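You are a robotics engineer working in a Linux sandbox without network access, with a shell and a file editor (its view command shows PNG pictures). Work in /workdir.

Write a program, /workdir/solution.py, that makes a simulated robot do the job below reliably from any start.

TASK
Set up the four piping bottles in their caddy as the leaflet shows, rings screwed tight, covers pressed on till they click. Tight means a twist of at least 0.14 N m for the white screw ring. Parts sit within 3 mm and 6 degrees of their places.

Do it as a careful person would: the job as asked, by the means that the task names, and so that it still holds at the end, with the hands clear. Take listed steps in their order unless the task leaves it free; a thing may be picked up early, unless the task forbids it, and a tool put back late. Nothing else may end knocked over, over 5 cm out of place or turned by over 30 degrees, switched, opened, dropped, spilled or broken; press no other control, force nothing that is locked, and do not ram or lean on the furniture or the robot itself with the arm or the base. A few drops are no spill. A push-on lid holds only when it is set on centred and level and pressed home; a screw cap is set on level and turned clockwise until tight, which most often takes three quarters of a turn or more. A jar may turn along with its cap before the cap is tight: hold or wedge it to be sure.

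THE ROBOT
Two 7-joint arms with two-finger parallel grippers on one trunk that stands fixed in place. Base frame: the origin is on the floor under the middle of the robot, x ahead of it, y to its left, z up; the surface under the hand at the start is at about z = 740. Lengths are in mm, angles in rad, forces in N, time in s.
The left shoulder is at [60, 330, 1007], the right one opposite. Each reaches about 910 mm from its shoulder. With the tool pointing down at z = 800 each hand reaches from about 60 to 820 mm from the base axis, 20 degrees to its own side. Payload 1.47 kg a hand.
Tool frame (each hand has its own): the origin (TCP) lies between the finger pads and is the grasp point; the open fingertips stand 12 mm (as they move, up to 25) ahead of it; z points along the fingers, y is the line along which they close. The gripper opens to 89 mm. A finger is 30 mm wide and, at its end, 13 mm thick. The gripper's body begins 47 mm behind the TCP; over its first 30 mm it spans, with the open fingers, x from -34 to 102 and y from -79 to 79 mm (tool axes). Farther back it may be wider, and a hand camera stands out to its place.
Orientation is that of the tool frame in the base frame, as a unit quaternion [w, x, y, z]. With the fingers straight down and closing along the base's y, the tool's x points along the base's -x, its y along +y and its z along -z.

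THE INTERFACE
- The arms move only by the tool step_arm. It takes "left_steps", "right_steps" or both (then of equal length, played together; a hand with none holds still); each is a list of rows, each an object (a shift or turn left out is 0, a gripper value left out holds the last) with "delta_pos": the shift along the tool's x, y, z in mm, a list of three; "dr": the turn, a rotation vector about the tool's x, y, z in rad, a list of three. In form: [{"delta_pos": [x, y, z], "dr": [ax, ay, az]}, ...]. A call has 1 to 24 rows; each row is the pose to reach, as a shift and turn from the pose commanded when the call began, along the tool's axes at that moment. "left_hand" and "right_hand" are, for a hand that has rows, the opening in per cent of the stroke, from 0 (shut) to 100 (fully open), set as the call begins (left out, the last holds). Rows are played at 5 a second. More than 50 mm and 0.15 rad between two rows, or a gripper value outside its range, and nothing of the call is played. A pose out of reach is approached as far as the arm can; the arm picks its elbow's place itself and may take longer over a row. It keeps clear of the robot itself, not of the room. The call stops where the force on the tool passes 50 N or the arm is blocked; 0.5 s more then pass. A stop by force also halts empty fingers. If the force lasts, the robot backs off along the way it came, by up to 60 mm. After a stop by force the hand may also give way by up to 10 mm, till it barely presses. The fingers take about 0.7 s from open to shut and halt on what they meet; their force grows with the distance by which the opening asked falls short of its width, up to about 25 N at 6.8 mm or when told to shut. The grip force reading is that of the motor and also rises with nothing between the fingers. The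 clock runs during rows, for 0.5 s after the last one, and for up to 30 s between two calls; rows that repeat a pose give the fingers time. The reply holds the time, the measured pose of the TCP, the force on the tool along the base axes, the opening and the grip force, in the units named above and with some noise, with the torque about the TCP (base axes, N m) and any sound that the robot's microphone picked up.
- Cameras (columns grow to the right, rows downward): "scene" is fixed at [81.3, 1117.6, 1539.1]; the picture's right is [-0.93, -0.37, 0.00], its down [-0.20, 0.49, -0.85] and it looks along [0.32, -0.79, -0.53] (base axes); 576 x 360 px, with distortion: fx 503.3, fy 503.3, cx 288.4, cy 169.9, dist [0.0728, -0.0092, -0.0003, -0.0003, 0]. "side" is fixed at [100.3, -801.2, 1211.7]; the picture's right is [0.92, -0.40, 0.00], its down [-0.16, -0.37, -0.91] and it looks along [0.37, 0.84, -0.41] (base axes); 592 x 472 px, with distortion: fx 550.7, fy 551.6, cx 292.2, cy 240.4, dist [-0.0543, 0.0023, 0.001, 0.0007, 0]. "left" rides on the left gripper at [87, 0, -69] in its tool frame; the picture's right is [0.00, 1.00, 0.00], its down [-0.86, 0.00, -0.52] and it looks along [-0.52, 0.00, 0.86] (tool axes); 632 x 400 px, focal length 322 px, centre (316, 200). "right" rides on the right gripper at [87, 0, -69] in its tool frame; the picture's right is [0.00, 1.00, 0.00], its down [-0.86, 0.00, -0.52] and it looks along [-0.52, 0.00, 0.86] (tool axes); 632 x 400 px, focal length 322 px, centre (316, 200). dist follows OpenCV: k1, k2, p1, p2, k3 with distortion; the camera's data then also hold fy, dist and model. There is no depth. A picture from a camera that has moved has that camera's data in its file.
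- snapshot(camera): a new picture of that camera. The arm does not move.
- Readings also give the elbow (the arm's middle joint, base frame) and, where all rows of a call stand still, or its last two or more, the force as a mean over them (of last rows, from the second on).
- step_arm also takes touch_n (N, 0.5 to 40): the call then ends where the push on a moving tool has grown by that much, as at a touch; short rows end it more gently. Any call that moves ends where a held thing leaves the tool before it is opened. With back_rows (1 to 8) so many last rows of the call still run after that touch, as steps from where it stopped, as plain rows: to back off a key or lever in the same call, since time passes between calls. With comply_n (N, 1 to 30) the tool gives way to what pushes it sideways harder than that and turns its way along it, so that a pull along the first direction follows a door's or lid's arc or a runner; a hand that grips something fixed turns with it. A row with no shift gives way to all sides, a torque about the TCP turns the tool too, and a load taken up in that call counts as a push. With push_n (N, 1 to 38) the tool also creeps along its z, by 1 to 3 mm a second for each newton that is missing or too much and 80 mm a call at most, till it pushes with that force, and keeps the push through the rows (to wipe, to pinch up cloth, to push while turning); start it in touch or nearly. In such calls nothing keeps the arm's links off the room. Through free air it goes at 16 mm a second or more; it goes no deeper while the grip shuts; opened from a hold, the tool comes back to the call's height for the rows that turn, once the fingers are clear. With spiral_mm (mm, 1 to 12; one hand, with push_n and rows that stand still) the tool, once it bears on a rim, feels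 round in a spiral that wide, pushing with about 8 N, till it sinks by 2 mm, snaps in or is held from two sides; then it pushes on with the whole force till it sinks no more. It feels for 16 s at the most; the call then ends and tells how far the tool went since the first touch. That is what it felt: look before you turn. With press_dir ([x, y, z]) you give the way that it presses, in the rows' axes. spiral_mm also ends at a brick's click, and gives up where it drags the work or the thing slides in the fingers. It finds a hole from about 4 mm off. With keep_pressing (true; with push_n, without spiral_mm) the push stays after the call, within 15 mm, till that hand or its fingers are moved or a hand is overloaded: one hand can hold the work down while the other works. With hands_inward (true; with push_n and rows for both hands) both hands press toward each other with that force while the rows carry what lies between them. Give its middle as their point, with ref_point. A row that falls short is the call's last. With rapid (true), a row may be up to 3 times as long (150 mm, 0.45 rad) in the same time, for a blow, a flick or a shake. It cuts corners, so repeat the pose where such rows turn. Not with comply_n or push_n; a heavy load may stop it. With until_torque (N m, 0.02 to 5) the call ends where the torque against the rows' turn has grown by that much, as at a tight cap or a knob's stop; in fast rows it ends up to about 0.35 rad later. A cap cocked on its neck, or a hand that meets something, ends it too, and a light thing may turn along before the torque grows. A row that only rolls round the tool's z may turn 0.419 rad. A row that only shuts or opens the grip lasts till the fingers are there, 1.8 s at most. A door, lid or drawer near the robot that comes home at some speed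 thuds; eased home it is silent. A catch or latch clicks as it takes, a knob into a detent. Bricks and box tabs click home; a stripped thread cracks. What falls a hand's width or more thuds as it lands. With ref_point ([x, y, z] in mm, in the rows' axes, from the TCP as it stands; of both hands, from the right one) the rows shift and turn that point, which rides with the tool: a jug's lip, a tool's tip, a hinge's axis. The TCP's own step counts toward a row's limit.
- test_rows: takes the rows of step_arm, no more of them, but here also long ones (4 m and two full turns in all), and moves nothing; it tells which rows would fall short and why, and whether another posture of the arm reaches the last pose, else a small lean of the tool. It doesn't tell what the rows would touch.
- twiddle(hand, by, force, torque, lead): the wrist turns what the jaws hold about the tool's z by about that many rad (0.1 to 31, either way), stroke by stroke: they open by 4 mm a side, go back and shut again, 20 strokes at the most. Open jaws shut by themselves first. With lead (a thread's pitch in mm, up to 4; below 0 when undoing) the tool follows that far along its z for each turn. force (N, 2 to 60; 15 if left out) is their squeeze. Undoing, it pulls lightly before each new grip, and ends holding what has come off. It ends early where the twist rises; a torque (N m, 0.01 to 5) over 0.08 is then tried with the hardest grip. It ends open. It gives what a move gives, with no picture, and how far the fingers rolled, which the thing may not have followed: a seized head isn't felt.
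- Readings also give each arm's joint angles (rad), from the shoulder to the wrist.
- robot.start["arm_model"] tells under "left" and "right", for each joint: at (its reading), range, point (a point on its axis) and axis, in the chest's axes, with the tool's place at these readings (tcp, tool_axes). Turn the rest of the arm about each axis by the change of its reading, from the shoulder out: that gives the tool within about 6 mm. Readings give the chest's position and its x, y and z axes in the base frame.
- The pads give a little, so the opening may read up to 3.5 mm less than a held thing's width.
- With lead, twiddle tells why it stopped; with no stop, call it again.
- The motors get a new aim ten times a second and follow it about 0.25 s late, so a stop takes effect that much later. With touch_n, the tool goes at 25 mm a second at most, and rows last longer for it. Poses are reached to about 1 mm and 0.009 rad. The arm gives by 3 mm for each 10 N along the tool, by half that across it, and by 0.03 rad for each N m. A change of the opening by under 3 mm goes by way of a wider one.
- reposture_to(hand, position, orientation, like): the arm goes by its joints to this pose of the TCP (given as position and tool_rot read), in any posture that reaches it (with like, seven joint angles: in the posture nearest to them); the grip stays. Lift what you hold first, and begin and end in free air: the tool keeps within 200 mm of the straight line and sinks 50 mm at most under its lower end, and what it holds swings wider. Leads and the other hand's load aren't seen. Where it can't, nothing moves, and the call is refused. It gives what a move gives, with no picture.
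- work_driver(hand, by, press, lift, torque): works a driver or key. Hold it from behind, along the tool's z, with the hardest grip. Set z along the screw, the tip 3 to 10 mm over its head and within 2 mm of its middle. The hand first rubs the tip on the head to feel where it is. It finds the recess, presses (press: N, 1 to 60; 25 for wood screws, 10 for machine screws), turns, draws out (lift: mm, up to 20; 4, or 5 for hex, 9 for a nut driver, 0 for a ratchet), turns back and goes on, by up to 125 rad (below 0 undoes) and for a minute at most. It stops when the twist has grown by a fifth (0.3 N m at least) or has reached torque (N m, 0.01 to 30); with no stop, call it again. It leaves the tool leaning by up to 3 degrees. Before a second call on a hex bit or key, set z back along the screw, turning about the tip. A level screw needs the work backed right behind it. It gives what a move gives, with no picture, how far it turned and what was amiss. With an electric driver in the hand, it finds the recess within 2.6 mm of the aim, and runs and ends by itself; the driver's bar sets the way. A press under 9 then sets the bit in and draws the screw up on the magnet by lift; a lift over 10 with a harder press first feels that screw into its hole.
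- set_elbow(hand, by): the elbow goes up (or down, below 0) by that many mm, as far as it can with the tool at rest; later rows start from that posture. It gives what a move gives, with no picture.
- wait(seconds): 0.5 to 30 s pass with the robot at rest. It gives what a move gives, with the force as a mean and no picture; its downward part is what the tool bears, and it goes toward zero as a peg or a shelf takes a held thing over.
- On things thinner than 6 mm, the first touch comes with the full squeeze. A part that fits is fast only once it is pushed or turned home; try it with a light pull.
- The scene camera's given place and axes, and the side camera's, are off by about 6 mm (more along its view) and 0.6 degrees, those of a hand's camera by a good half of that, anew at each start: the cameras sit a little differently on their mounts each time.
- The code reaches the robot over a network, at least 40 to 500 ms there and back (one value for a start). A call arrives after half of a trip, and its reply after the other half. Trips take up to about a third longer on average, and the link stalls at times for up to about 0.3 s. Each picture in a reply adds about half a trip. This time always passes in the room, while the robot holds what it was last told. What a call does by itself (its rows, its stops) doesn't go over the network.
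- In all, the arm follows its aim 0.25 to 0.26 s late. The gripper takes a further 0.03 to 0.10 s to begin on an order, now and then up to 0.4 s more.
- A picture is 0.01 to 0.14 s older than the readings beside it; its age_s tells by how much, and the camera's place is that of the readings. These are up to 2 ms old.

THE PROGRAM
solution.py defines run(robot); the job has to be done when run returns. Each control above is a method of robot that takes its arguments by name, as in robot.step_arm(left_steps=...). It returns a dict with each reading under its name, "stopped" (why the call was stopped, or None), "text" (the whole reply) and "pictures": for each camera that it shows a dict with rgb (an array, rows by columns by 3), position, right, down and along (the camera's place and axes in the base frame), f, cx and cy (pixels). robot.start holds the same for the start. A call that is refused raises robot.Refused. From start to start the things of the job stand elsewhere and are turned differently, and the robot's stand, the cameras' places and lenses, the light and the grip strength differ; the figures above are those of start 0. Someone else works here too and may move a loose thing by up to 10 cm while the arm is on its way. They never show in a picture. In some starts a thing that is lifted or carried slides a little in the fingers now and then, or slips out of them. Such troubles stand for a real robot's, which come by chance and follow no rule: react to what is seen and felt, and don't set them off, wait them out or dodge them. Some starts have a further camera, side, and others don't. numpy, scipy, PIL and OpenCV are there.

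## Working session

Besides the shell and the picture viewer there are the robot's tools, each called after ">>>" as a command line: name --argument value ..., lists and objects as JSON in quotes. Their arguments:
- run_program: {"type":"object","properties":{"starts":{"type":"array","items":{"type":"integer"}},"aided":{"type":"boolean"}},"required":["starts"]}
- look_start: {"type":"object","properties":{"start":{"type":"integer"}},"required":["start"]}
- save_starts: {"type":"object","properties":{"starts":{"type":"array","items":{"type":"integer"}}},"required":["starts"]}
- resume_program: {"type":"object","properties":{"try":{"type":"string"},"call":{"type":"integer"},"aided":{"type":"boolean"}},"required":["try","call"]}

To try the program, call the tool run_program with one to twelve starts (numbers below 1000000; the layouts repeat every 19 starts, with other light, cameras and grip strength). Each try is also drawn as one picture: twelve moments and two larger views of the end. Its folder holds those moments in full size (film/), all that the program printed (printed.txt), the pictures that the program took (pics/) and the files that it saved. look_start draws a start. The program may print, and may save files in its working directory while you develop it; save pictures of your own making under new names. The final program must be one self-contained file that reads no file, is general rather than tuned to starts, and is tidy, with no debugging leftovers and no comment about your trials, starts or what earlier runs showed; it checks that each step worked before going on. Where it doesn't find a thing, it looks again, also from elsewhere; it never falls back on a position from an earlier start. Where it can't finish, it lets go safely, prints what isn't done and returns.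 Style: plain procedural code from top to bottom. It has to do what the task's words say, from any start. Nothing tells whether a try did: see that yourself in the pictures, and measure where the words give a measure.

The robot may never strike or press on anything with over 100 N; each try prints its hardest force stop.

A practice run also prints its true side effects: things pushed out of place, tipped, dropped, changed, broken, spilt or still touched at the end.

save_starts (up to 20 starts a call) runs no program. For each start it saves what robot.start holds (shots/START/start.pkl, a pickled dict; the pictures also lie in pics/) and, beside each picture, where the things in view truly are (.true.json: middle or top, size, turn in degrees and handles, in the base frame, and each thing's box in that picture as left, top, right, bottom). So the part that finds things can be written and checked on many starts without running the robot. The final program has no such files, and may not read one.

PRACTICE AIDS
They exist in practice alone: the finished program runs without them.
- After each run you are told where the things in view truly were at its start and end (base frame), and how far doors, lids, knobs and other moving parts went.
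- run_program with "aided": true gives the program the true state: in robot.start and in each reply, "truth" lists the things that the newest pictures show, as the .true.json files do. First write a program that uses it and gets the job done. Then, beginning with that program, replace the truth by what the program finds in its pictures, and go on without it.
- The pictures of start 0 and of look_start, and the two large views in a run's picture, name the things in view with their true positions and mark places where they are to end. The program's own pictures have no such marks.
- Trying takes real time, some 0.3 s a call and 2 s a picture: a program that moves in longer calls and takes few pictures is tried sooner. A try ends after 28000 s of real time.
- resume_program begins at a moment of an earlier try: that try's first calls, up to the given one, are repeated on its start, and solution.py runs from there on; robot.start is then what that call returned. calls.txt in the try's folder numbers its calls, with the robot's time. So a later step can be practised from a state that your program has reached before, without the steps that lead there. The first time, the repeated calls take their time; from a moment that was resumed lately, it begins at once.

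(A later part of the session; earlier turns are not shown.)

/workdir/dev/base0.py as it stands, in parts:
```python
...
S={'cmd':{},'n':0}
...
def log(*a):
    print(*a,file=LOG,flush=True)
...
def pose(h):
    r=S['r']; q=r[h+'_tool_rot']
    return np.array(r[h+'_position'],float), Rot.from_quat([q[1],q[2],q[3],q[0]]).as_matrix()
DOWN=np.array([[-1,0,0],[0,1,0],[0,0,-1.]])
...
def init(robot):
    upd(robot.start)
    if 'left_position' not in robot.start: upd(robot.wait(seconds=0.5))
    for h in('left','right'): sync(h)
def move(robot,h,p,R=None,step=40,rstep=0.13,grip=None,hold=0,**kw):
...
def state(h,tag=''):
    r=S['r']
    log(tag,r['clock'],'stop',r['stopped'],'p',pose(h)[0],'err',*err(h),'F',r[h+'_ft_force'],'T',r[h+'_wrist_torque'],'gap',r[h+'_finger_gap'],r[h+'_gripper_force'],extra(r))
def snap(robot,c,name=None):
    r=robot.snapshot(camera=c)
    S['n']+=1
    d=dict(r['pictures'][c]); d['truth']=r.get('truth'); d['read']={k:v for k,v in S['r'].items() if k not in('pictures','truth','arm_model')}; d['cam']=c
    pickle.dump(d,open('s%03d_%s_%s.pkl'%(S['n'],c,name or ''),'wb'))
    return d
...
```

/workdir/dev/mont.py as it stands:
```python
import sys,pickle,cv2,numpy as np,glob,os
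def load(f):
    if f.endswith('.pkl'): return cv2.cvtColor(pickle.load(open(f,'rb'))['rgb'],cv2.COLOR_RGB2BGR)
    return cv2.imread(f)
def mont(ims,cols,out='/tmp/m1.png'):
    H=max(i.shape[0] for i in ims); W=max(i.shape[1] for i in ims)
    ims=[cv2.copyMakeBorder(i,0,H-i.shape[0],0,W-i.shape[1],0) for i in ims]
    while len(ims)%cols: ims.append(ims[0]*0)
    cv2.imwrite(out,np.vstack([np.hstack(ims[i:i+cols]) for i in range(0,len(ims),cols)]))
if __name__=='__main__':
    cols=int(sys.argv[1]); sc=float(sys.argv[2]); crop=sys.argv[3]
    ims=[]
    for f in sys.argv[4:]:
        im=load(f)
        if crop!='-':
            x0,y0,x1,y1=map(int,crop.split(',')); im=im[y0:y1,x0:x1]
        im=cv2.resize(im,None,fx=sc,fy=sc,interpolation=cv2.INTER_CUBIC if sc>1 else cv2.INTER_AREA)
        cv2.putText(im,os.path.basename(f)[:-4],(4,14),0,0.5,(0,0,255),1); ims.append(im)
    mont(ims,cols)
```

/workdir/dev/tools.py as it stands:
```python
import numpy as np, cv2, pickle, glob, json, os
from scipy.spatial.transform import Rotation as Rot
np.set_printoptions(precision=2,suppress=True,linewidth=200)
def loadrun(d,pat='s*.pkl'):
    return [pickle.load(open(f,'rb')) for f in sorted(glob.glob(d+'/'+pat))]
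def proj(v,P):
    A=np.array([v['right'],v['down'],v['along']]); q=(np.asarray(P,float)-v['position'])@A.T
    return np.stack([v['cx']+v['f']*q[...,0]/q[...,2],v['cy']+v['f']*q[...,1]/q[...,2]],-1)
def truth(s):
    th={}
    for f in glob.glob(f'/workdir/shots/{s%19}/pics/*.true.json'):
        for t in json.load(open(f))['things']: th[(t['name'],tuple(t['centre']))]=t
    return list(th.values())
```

View /tmp/m1.png

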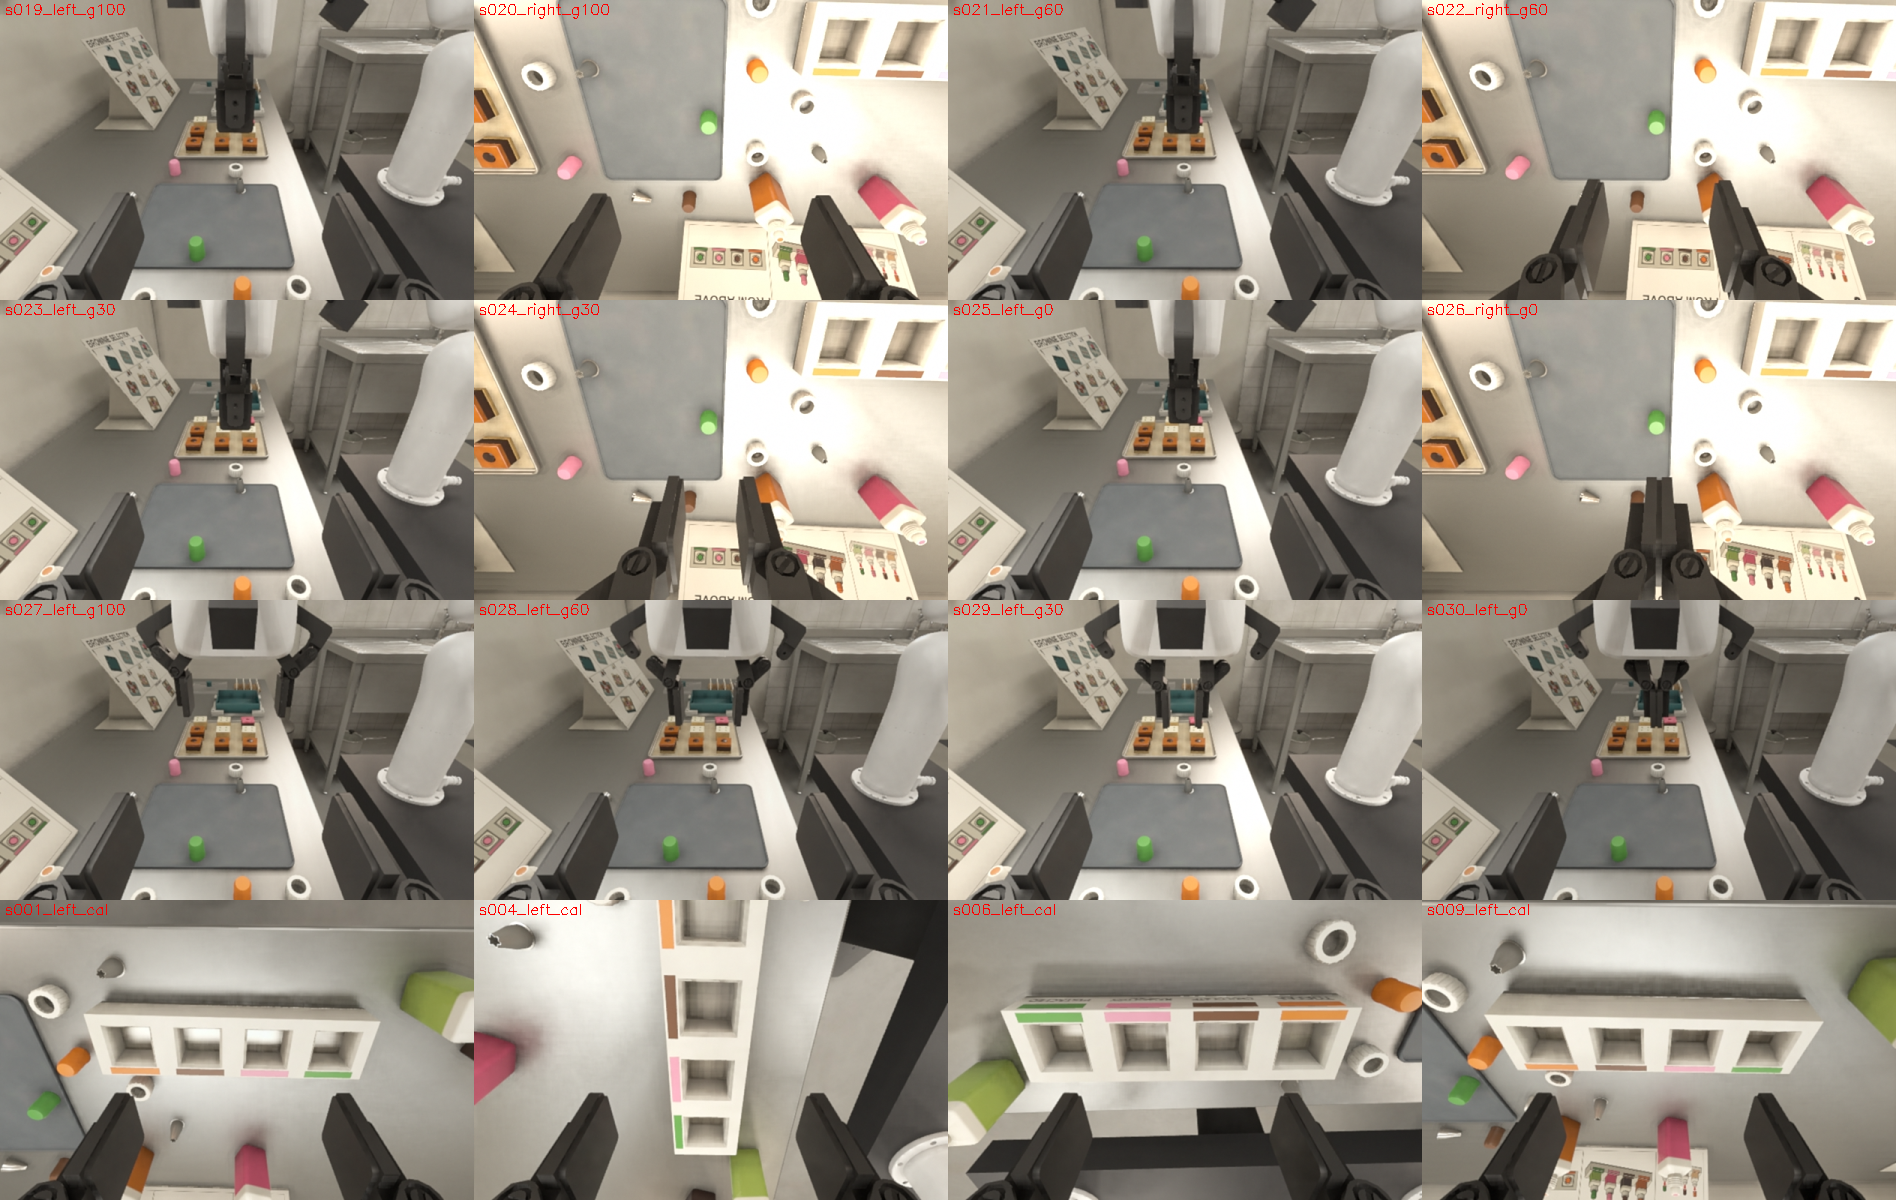

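```bash
cd /workdir; cat >> dev/tools.py <<'E'
def rect(v,o,a,b,ra,rb,s,grid=10):
    """picture on the plane o + a*u + b*w; u to the right, w upward"""
    U,W=np.meshgrid(np.arange(ra[0],ra[1],1/s),np.arange(rb[1],rb[0],-1/s))
    P=np.array(o,float)+U[...,None]*np.array(a,float)+W[...,None]*np.array(b,float)
    uv=proj(v,P).astype(np.float32)-0.5
    im=cv2.remap(v['rgb'],uv[...,0],uv[...,1],cv2.INTER_CUBIC)[...,::-1].copy()
    if grid:
        ov=im.copy()
        for u in range(int(np.ceil(ra[0]/grid))*grid,int(ra[1]),grid):
            x=int(round((u-ra[0])*s)); cv2.line(ov,(x,0),(x,im.shape[0]),(255,0,0),1); cv2.putText(im,str(u),(x,10),0,0.35,(0,0,255),1); cv2.putText(ov,str(u),(x,10),0,0.35,(0,0,255),1)
        for w in range(int(np.ceil(rb[0]/grid))*grid,int(rb[1]),grid):
            y=int(round((rb[1]-w)*s)); cv2.line(ov,(0,y),(im.shape[1],y),(255,0,0),1); cv2.putText(im,str(w),(0,y),0,0.35,(0,0,255),1); cv2.putText(ov,str(w),(0,y),0,0.35,(0,0,255),1)
        im=cv2.addWeighted(im,0.7,ov,0.3,0)
    return im
E
cat > /tmp/o.py <<'E'
import sys; sys.path.insert(0,'dev')
from tools import *
from mont import mont
vs=loadrun('runs/007_start0')
a=np.radians(89); ax=[np.cos(a),np.sin(a),0]; ay=[-np.sin(a),np.cos(a),0]
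ims=[rect(vs[i],[404,111,782],ax,ay,(-165,165),(-50,50),5) for i in (1,6)]
g=[rect(vs[i],vs[i]['read']['right_position'],[-1,0,0],[0,0,1],(-100,100),(-35,80),4) for i in (26,28)]
g2=[rect(vs[i],vs[i]['read']['right_position'],[-1,0,0],[0,0,1],(-100,100),(-35,80),4) for i in (27,24)]
mont(ims+[np.hstack(g),np.hstack(g2)],1)
E
python3 /tmp/o.py
```

```text
(no output)
```

View /tmp/m1.png

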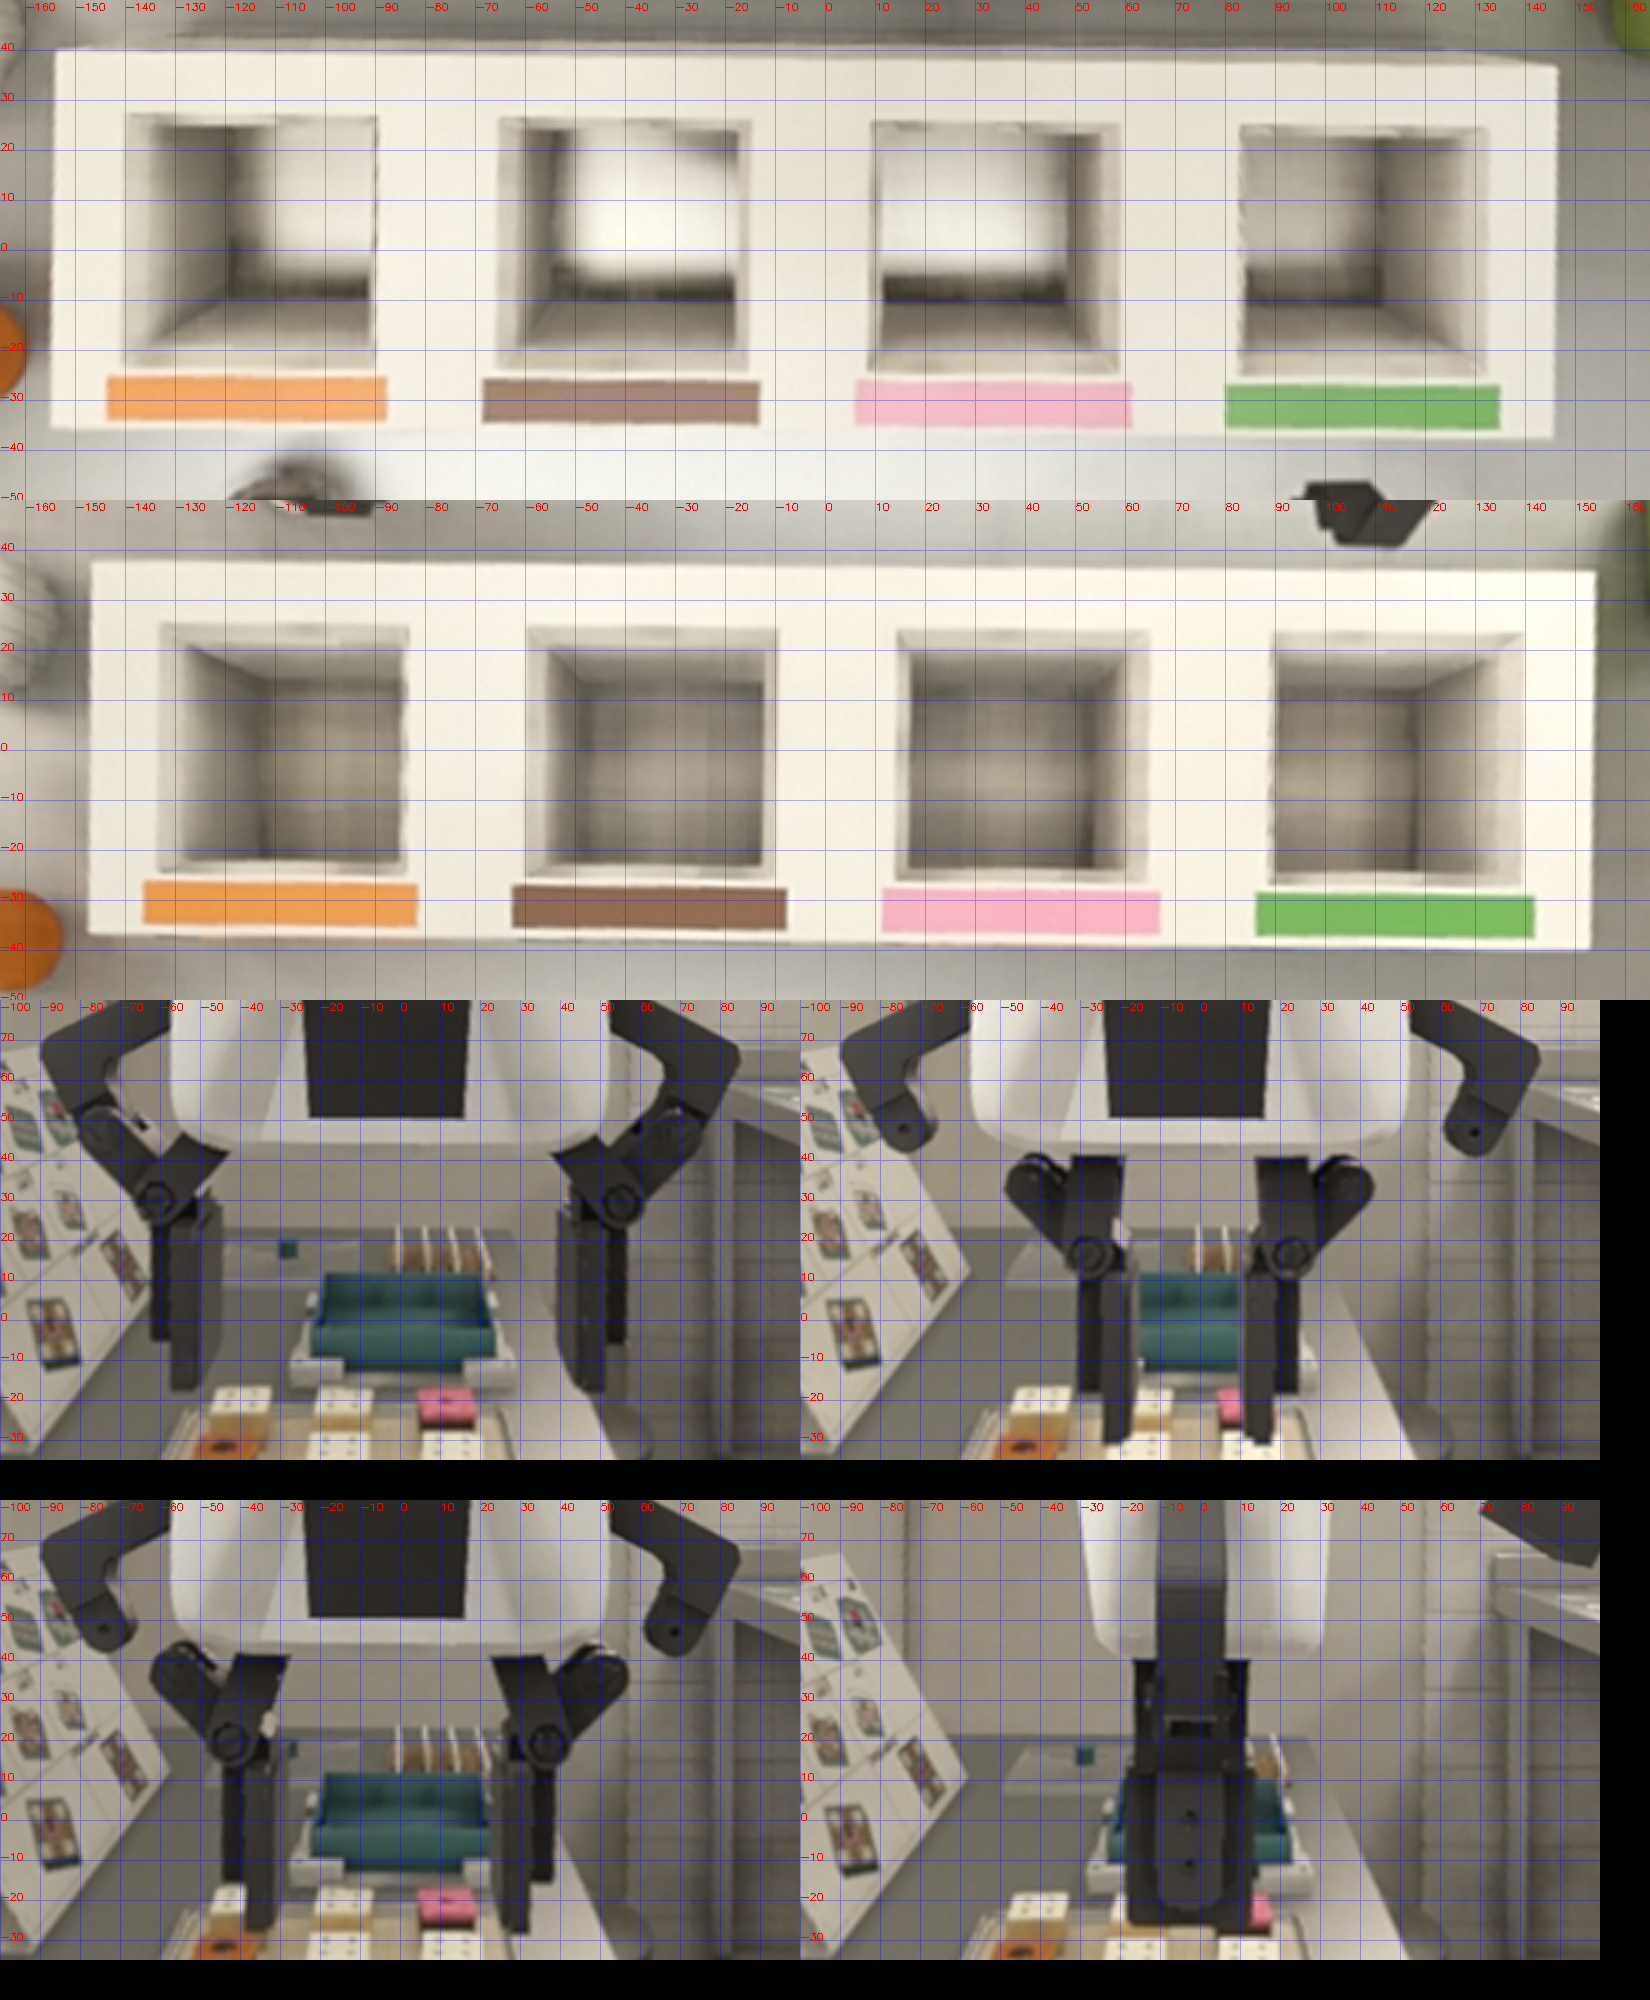

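```bash
cd /workdir; cat > dev/fit0.py <<'E'
from tools import *
from scipy.optimize import least_squares
def cam(v,he):
    A=np.array([v['right'],v['down'],v['along']]).T
    U,_,Vt=np.linalg.svd(A); A=U@Vt
    return v['position']+A@he[:3], A@Rot.from_rotvec(he[3:6]/1000).as_matrix()
def pr(v,he,P,fs=1):
    c,A=cam(v,he); q=(P-c)@A
    return np.stack([v['cx']-.5+fs*v['f']*q[...,0]/q[...,2],v['cy']-.5+fs*v['f']*q[...,1]/q[...,2]],-1)
def fixed(v,he):
    c,A=cam(v,he); w=dict(v); w['position']=c; w['right'],w['down'],w['along']=A.T; return w
def find(v,uv,n,reach):
    if 'img' not in v: v['img']=cv2.GaussianBlur(v['rgb'].astype(np.float32),(0,0),0.7)
    s=np.arange(-reach-1,reach+1.01,0.5)
    t=n[:,::-1]*[1,-1]
    prof=0
    for k in(-1,0,1):
        q=(uv[:,None]+n[:,None]*s[None,:,None]+k*t[:,None]).astype(np.float32)
        prof=prof+cv2.remap(v['img'],q[...,0],q[...,1],cv2.INTER_LINEAR,borderMode=cv2.BORDER_REPLICATE)/3
    g=np.linalg.norm(prof[:,2:]-prof[:,:-2],axis=2); s=s[1:-1]
    w=g*np.exp(-.5*(s/reach)**2)
    w[:,1:-1]*=(g[:,1:-1]>=g[:,2:])&(g[:,1:-1]>=g[:,:-2])
    i=np.argmax(w[:,1:-1],1)+1; r=np.arange(len(i))
    a,b,c=g[r,i-1],g[r,i],g[r,i+1]
    off=s[i]+0.5*np.clip(0.5*(a-c)/(a-2*b+c-1e-6),-1,1)
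    ok=(uv[:,0]>3)&(uv[:,0]<628)&(uv[:,1]>3)&(uv[:,1]<396)&(w[r,i]>0)
    return off,b*ok
def rectpts(x0,x1,y0,y1,z,nx,ny):
    P=[];T=[]
    for y in(y0,y1):
        for t in (np.arange(nx)+1)/(nx+1): P.append([x0+(x1-x0)*t,y,z]);T.append([1,0,0])
    for x in(x0,x1):
        for t in (np.arange(ny)+1)/(ny+1): P.append([x,y0+(y1-y0)*t,z]);T.append([0,1,0])
    return P,T
def caddy(d):
    pitch,m,lw,l0,l1,L,W=d
    P,T=rectpts(-L,L,-W,W,0,30,8)
    for k in range(4):
        x=(k-1.5)*pitch
        for a in(rectpts(x-m,x+m,-m,m,0,6,6),rectpts(x-lw,x+lw,l0,l1,0,8,3)):
            P+=a[0];T+=a[1]
    return np.array(P),np.array(T,float)
def Rz(a): return Rot.from_rotvec([0,0,a]).as_matrix()
def calib(vs,x,free):
    def world(x):
        P,T=caddy(x[16:23]); R=Rz(np.radians(x[3])); return P@R.T+x[:3],T@R.T
    he=lambda x,v: x[4:10] if v['cam']=='left' else x[10:16]
    for reach in (10,6,3,2,2):
        P,T=world(x); obs=[]
        for v in vs:
            uv=pr(v,he(x,v),P); t=pr(v,he(x,v),P+T)-uv; t/=np.linalg.norm(t,axis=1)[:,None]; n=t[:,::-1]*[1,-1]
            off,g=find(v,uv,n,reach); ok=(g>6)&~((uv[:,1]>250)&(abs(uv[:,0]-316)>110))
            obs.append((ok,uv+n*off[:,None],n))
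        def res(y):
            z=x.copy(); z[free]=y; P,T=world(z)
            return np.concatenate([((pr(v,he(z,v),P,z[23] if v['cam']=='left' else z[24])-q)*n).sum(1)[ok] for v,(ok,q,n) in zip(vs,obs)])
        r=least_squares(res,x[free],loss='cauchy',f_scale=reach/5,x_scale='jac'); x[free]=r.x
    print(len(r.fun),'med',np.median(abs(r.fun)))
    return x
if __name__=='__main__':
    vs=loadrun('runs/007_start0','*cal.pkl')
    x=np.array([404,111,782,89]+[0]*12+[75,25.3,28,-36,-27,152,38,1,1],float)
    x=calib(vs,x,list(range(16))); print(x)
    x=calib(vs,x,list(range(23))); print(x)
    pickle.dump(x,open('/tmp/he0.pkl','wb'))
    y=calib(vs,x.copy(),list(range(25))); print(y,y[-2:]*321.6)
    for h in (0,1):
        y=calib(vs[h*9:h*9+9],x.copy(),list(range(4))+list(range(4+6*h,10+6*h))); print(y[:16])
E
cd dev; ln -sfn ../runs runs; time python3 fit0.py
```

```text
3671 med 0.33396909043790995
[404.   110.39 781.24  89.23  -0.79   1.13  -1.28   2.42  15.56 -11.36  -1.08   1.08   0.43  -0.2    4.1  -17.19  75.    25.3   28.   -36.   -27.   152.    38.     1.     1.  ]
3666 med 0.2947274023431029
[404.01 110.45 781.31  89.23  -0.82   1.04  -2.23   1.86  15.56 -11.27  -1.22   0.53  -0.32  -2.76   4.36 -17.1   75.34  25.39  27.94 -35.9  -27.38 152.44  38.23   1.     1.  ]
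3555 med 0.2668460990363199
[404.02 110.46 781.27  89.22  -0.76   1.27  -1.12   2.99  15.43 -11.2   -0.83   0.74   2.87  -1.49   2.32 -17.08  75.43  25.42  28.01 -35.87 -27.35 152.6   38.22   0.99   0.99] [319.79 317.35]
2151 med 0.23829266664757734
[403.94 110.44 781.21  88.51   0.43   1.08  -2.17   2.19  10.16  -0.    -1.22   0.53  -0.32  -2.76   4.36 -17.1 ]
1538 med 0.29473017660434486
[404.43 110.44 781.91  88.88  -0.82   1.04  -2.23   1.86  15.56 -11.27  -0.45   0.65  -0.92  -3.28   1.13 -11.26]
real	0m7.994s
user	0m14.223s
sys	0m0.248s
```

```bash
cd /workdir/dev; cat > /tmp/o.py <<'E'
import sys; sys.path.insert(0,'/workdir/dev')
from fit0 import *
from mont import mont
vs=loadrun('runs/007_start0','*cal.pkl')
x=pickle.load(open('/tmp/he0.pkl','rb'))
ims=[]
for i,v in enumerate(vs):
    he=x[4:10] if v['cam']=='left' else x[10:16]
    y=calib([v],x.copy(),[0,1,2,3]); print(i,y[:4]-x[:4],v['age_s'],v['f'])
    P,T=caddy(x[16:23]); R=Rz(np.radians(x[3])); P=P@R.T+x[:3];T=T@R.T
    uv=pr(v,he,P); t=pr(v,he,P+T)-uv; t/=np.linalg.norm(t,axis=1)[:,None]; n=t[:,::-1]*[1,-1]
    off,g=find(v,uv,n,2)
    im=cv2.resize(v['rgb'][...,::-1],None,fx=1.5,fy=1.5)
    for a,b,o,gg in zip(uv,n,off,g):
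        if gg>6: cv2.line(im,tuple((a*1.5).astype(int)),tuple((a*1.5+b*o*20).astype(int)),(0,0,255),1)
    ims.append(im)
mont([ims[i] for i in (1,6,10,15)],2)
E
python3 /tmp/o.py | paste - -
```

```text
257 med 0.21442091733692292	0 [ 0.1   0.08 -0.15  0.03] 0.044 321.6
247 med 0.25580238846259207	1 [-0.08 -0.02  0.15 -0.03] 0.025 321.6
224 med 0.1916667436134372	2 [-0.06 -0.28 -0.08 -0.01] 0.05 321.6
223 med 0.1925109784549153	3 [-0.02  0.27 -0.13  0.01] 0.047 321.6
200 med 0.21469152680307974	4 [ 0.02  0.29 -0.23 -0.01] 0.048 321.6
253 med 0.19577297169458124	5 [ 0.18  0.04  0.08 -0.04] 0.046 321.6
253 med 0.21504982094149028	6 [-0.12  0.05  0.14 -0.06] 0.044 321.6
238 med 0.12631900435460575	7 [-0.24  0.21 -0.2   0.03] 0.026 321.6
260 med 0.2808182966188939	8 [ 0.09 -0.38  0.01  0.15] 0.045 321.6
131 med 0.32885216692997604	9 [-0.37  0.1  -0.31  0.12] 0.044 321.6
233 med 0.1731655190119112	10 [-0.02 -0.12  0.18 -0.02] 0.055 321.6
108 med 0.20780539563711964	11 [-0.24  0.15  0.49 -0.03] 0.053 321.6
159 med 0.176602198871526	12 [ 0.   -0.09 -0.02  0.03] 0.044 321.6
178 med 0.12862321572829097	13 [ 0.07  0.1  -0.27  0.01] 0.044 321.6
233 med 0.25525793303887767	14 [-0.19  0.22 -0.27  0.02] 0.043 321.6
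145 med 0.3183569816088069	15 [ 0.04 -0.27  0.09 -0.04] 0.055 321.6
114 med 0.3790939109074597	16 [ 0.   -2.13 -1.38  0.28] 0.034 321.6
227 med 0.5259043285936464	17 [ 0.53 -0.26 -0.12  0.21] 0.046 321.6
```

View /tmp/m1.png

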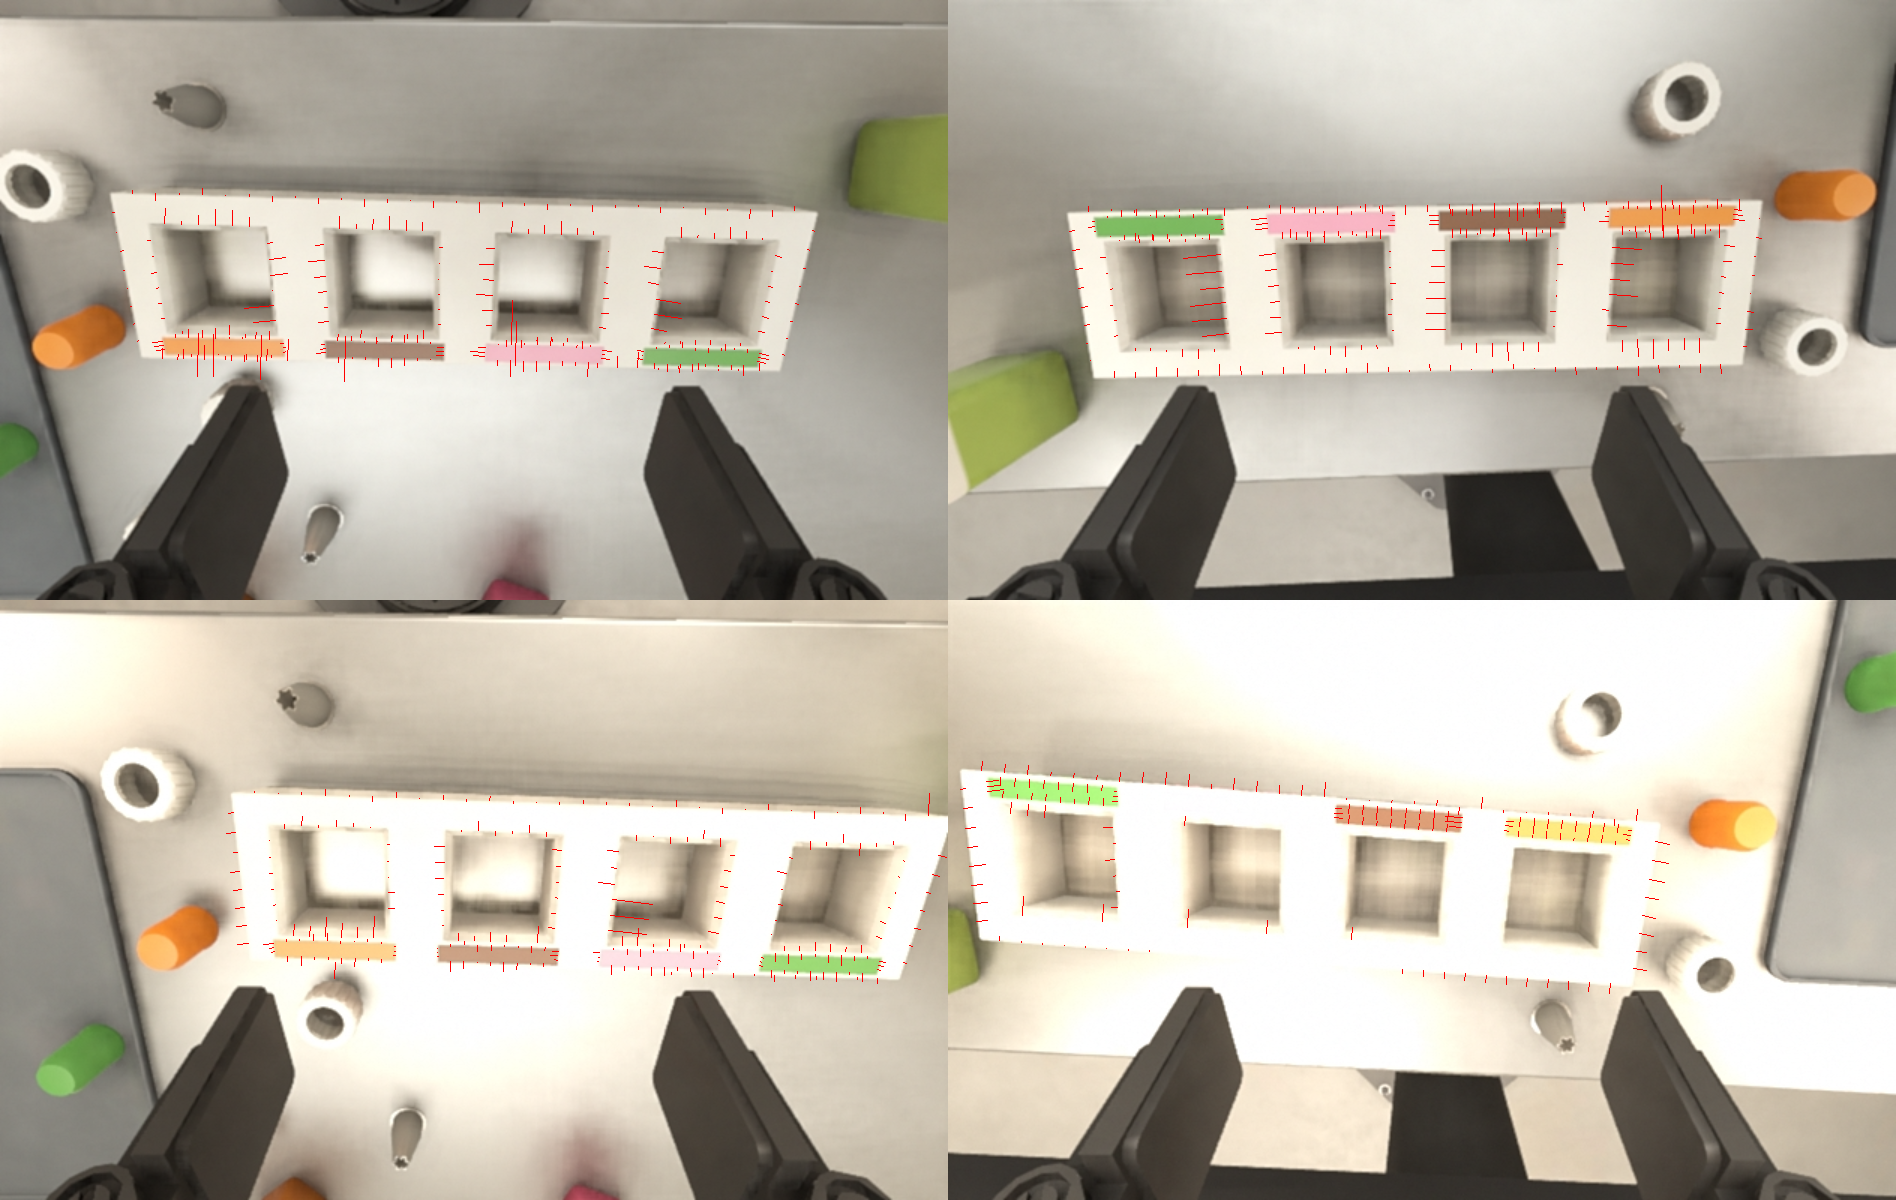

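```bash
cd /workdir; cat >> dev/base0.py <<'E'
def settle(robot,h,p,R,tol=0.7):
    for i in range(6):
        e=np.array(p,float)-pose(h)[0]
        if np.linalg.norm(e[:2])<tol and abs(e[2])<1.5: break
        move(robot,h,S['cmd'][h][0]+e*0.8,R)
def grip(robot,h,g,**kw):
    p,R=S['cmd'][h]; move(robot,h,p,R,grip=g,hold=4,**kw); state(h,'grip')
def tr(name,near=None):
    for t in S['r']['truth']:
        if name in t['name'] and (near is None or np.hypot(*(np.array(t['centre'][:2])-near[:2]))<40): log('   TRUE',t['name'],t['centre'],t['yaw'],t['tilt'],t['foot_top_z'])
def rel(robot,h,d,**kw):
    p,R=S['cmd'][h]; return move(robot,h,p+np.array(d,float),R,**kw)
E
sed -i "s/return \[l for l in r\['text'\].split('\\\\n') if not l.startswith(('left_','right_','chest','clock'))\]/return [l for l in r['text'].split('\\\\n') if not l.startswith(('left_','right_','chest','clock','left joints','right joints'))]/" dev/base0.py; grep -n "startswith" dev/base0.py
cat dev/base0.py > solution.py; cat >> solution.py <<'E'
def run(robot):
    init(robot)
    move(robot,'right',[300,-480,1080],DOWN)
    h='left'
    a=np.radians(89.1); K=np.array([404,110.5])+112.6*np.array([np.cos(a),np.sin(a)])
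    R=Rz(np.radians(94))@DOWN
    move(robot,h,[350,327,920],R,grip=75); settle(robot,h,[350,327,920],R); snap(robot,h,'b0')
    move(robot,h,[350,327,824],R,step=20); state(h); snap(robot,h,'b1')
    grip(robot,h,0); snap(robot,h,'b2')
    rel(robot,h,[0,0,70],step=20,hold=3); state(h,'lifted'); snap(robot,h,'b3'); tr('pist')
    R=Rz(a)@DOWN
    move(robot,h,[*K,880],R); settle(robot,h,[*K,880],R); state(h); snap(robot,h,'b4'); tr('pist')
    move(robot,h,[*K,815],R,step=4,touch_n=6); state(h,'down'); tr('pist')
    grip(robot,h,75); tr('pist'); rel(robot,h,[0,0,70],step=20); snap(robot,h,'b5')
    move(robot,h,[*K,920],DOWN)
    # nozzle
    N=[325,-17]; R=DOWN
    move(robot,h,[*N,900],R,grip=45); move(robot,h,[*N,800],R); settle(robot,h,[*N,800],R); snap(robot,h,'n0')
    move(robot,h,[*N,769],R,step=10); state(h); snap(robot,h,'n1')
    grip(robot,h,0); snap(robot,h,'n2'); tr('nozzle',N)
    rel(robot,h,[0,0,150],hold=1); state(h,'lifted'); snap(robot,h,'n3'); tr('nozzle',N)
    move(robot,h,[*K,895],R); settle(robot,h,[*K,895],R); state(h); snap(robot,h,'n4'); tr('nozzle',K)
    move(robot,h,[*K,860],R,step=2,touch_n=4); state(h,'down'); tr('nozzle',K); snap(robot,h,'n5')
    grip(robot,h,45); tr('nozzle',K); rel(robot,h,[0,0,40],step=20); snap(robot,h,'n6'); tr('nozzle',K)
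    move(robot,h,[*K,930],DOWN)
    # ring
    N=[486,-18]; R=Rz(np.radians(180))@DOWN
    move(robot,h,[*N,930],Rz(1.57)@DOWN,grip=60); R=Rz(1.57)@DOWN; move(robot,h,[*N,800],R); settle(robot,h,[*N,800],R); snap(robot,h,'r0')
    move(robot,h,[*N,767],R,step=10); state(h); snap(robot,h,'r1')
    grip(robot,h,0); snap(robot,h,'r2'); tr('ring',N)
    rel(robot,h,[0,0,170],hold=1); state(h,'lifted'); snap(robot,h,'r3'); tr('ring',N)
    move(robot,h,[*K,915],R); settle(robot,h,[*K,915],R); state(h); snap(robot,h,'r4'); tr('ring',K)
    move(robot,h,[*K,850],R,step=3,touch_n=4); state(h,'down'); tr('ring',K); tr('nozzle',K); snap(robot,h,'r5')
E
```

```text
42:    return [l for l in r['text'].split('\n') if not l.startswith(('left_','right_','chest','clock','left joints','right joints'))]
```

>>> run_program --starts '[0]' --aided true

```text
start 0: the program ran to its end; ended at 69 s after 56 calls; force stops 0; side effects: pp ring1 is still touched; picture: runs/008_start0/film.png
truly, at the start (base frame, mm): bottle caddy middle [404.0, 111.0, 761.0], turned 89.0 degrees; toffee bottle middle [638.0, -55.0, 798.0], turned -138.0 degrees; steel star nozzle middle [665.0, -273.0, 748.0], turned -171.0 degrees; chocolate bottle middle [418.0, 433.0, 798.0], turned -113.0 degrees; steel star nozzle middle [438.0, -309.0, 760.0], turned 25.0 degrees; raspberry bottle middle [642.0, 140.0, 798.0], turned 156.0 degrees; steel star nozzle middle [325.0, -17.0, 756.0], turned 9.0 degrees; pistachio bottle middle [350.0, 327.0, 798.0], turned 94.0 degrees; steel star nozzle middle [567.0, 22.0, 756.0], turned 61.0 degrees; white screw ring middle [362.0, -95.0, 749.0], turned 80.0 degrees; orange tip cover middle [439.0, -90.0, 757.0], turned -10.0 degrees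; white screw ring middle [486.0, -18.0, 749.0], turned -172.0 degrees; brown tip cover middle [665.0, -188.0, 757.0], turned -26.0 degrees; white screw ring middle [447.0, -377.0, 749.0], turned -179.0 degrees; pink tip cover middle [592.0, -378.0, 757.0], turned -92.0 degrees; white screw ring middle [569.0, -77.0, 749.0], turned -115.0 degrees
truly, at the end (base frame, mm): bottle caddy middle [404.0, 111.0, 761.0], turned 89.0 degrees; toffee bottle middle [638.0, -55.0, 798.0], turned -138.0 degrees; steel star nozzle middle [665.0, -273.0, 748.0], turned -171.0 degrees; chocolate bottle middle [418.0, 433.0, 798.0], turned -113.0 degrees; steel star nozzle middle [438.0, -309.0, 760.0], turned 25.0 degrees; raspberry bottle middle [642.0, 140.0, 798.0], turned 156.0 degrees; steel star nozzle middle [405.0, 223.0, 870.0], turned 8.0 degrees; pistachio bottle middle [406.0, 222.0, 806.0], turned 89.0 degrees; steel star nozzle middle [567.0, 22.0, 756.0], turned 61.0 degrees; white screw ring middle [362.0, -95.0, 749.0], turned 80.0 degrees; orange tip cover middle [439.0, -90.0, 757.0], turned -10.0 degrees; white screw ring middle [406.0, 222.0, 858.0], turned -172.0 degrees; brown tip cover middle [665.0, -188.0, 757.0], turned -26.0 degrees; white screw ring middle [447.0, -377.0, 749.0], turned -179.0 degrees; pink tip cover middle [592.0, -378.0, 757.0], turned -92.0 degrees; white screw ring middle [569.0, -77.0, 749.0], turned -115.0 degrees
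```

```bash
cd /workdir; d=$(ls -d runs/* | tail -1); cat $d/log.txt | sed 's/err \[[^]]*\] \[[^]]*\]//' | cut -c1-260 ; tail -1 $d/calls.txt; python3 dev/mont.py 6 1.25 191,140,441,400 $d/s0*.pkl
```

```text
 10.1 stop None p [350.9 326.9 824. ]  F [0.5, 0.3, 0.1] T [-0.01, -0.02, 0.0] gap 66.8 0.1 []
grip 12.3 stop None p [350.6 326.9 824.2]  F [-0.4, -0.3, -1.1] T [0.01, 0.01, 0.02] gap 44.2 25.1 []
lifted 14.6 stop None p [350.6 326.6 893.8]  F [-0.3, 0.0, -1.4] T [0.01, 0.02, -0.01] gap 44.2 25.1 []
   TRUE pistachio bottle [350.0, 327.0, 868.0] 94.0 0 [810.0, 926.0]
 17.1 stop None p [406.2 223.  880. ]  F [-0.9, -0.1, -2.0] T [0.01, 0.0, 0.01] gap 44.2 24.4 []
   TRUE pistachio bottle [406.0, 223.0, 854.0] 89.0 0 [796.0, 912.0]
down 20.9 stop stopped in row 15 (left hand): the force on the tool changed by as much as was asked; the commanded pose now lies on the row's line, as far along as the tool got p [405.5 222.3 832.3]  F [1.0, 0.2, -2.1] T [-0.01, -0.04, -0.03] gap 44.2 24.9 ["s
   TRUE pistachio bottle [406.0, 223.0, 806.0] 89.0 0 [748.0, 864.0]
grip 22.9 stop None p [405.5 222.3 832.3]  F [-0.7, 0.1, 0.1] T [-0.01, 0.01, 0.01] gap 66.4 0.1 []
   TRUE pistachio bottle [406.0, 223.0, 806.0] 89.0 0 [748.0, 864.0]
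 34.3 stop None p [326.3 -17.2 770.3]  F [-0.3, 0.0, -0.4] T [-0.02, 0.02, 0.02] gap 40.6 0.2 []
grip 36.6 stop None p [326.2 -17.3 770.5]  F [-0.5, 0.0, 0.5] T [0.01, -0.03, -0.03] gap 18.8 25.2 []
   TRUE steel star nozzle [325.0, -17.0, 756.0] 9.0 0 [740.0, 772.0]
lifted 38.5 stop None p [326.6 -18.9 920.9]  F [-0.6, -1.0, -0.7] T [0.01, 0.01, 0.06] gap 18.8 25.1 []
   TRUE steel star nozzle [326.0, -19.0, 906.0] 9.0 0 [890.0, 922.0]
 41.6 stop None p [405.7 222.9 894.4]  F [0.3, 0.4, -0.9] T [-0.02, 0.02, -0.01] gap 18.8 24.5 []
   TRUE steel star nozzle [405.0, 223.0, 880.0] 9.0 0 [864.0, 896.0]
down 43.8 stop stopped in row 7 (left hand): the force on the tool changed by as much as was asked; the commanded pose now lies on the row's line, as far along as the tool got p [405.7 222.6 884. ]  F [0.0, 0.5, 1.8] T [0.04, -0.04, 0.01] gap 18.8 24.9 ["stopp
   TRUE steel star nozzle [405.0, 223.0, 870.0] 9.0 0 [854.0, 886.0]
grip 46.0 stop None p [405.7 222.6 884. ]  F [-0.6, -0.1, -0.5] T [0.01, -0.01, 0.01] gap 39.5 0.0 []
   TRUE steel star nozzle [405.0, 223.0, 870.0] 9.0 0 [854.0, 886.0]
   TRUE steel star nozzle [405.0, 223.0, 870.0] 9.0 0 [854.0, 886.0]
 56.7 stop None p [485.3 -16.6 766.8]  F [-0.7, 0.7, -0.3] T [-0.03, -0.02, 0.01] gap 53.7 0.1 []
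grip 58.9 stop None p [485.7 -17.1 766.8]  F [-0.2, -0.6, -0.6] T [0.0, 0.01, -0.02] gap 33.2 24.7 []
   TRUE white screw ring [486.0, -18.0, 749.0] -172.0 0 [740.0, 759.0]
lifted 61.1 stop None p [487.8 -16.  937.6]  F [0.8, -0.2, -0.1] T [0.01, 0.0, 0.01] gap 33.2 24.5 []
   TRUE white screw ring [488.0, -17.0, 920.0] -172.0 0 [911.0, 929.0]
 65.2 stop None p [405.8 222.9 915.2]  F [-0.5, 0.5, 0.2] T [0.0, -0.01, 0.01] gap 33.2 24.5 []
   TRUE white screw ring [406.0, 222.0, 897.0] -172.0 0 [888.0, 907.0]
down 69.0 stop stopped in row 15 (left hand): the force on the tool changed by as much as was asked; the commanded pose now lies on the row's line, as far along as the tool got p [405.7 223.3 875.8]  F [0.9, 0.7, 0.6] T [0.01, 0.03, 0.04] gap 33.2 24.9 ["stopp
   TRUE white screw ring [406.0, 222.0, 858.0] -172.0 0 [849.0, 868.0]
   TRUE steel star nozzle [405.0, 223.0, 870.0] 8.0 0 [854.0, 886.0]
56 69.2 s snapshot
```

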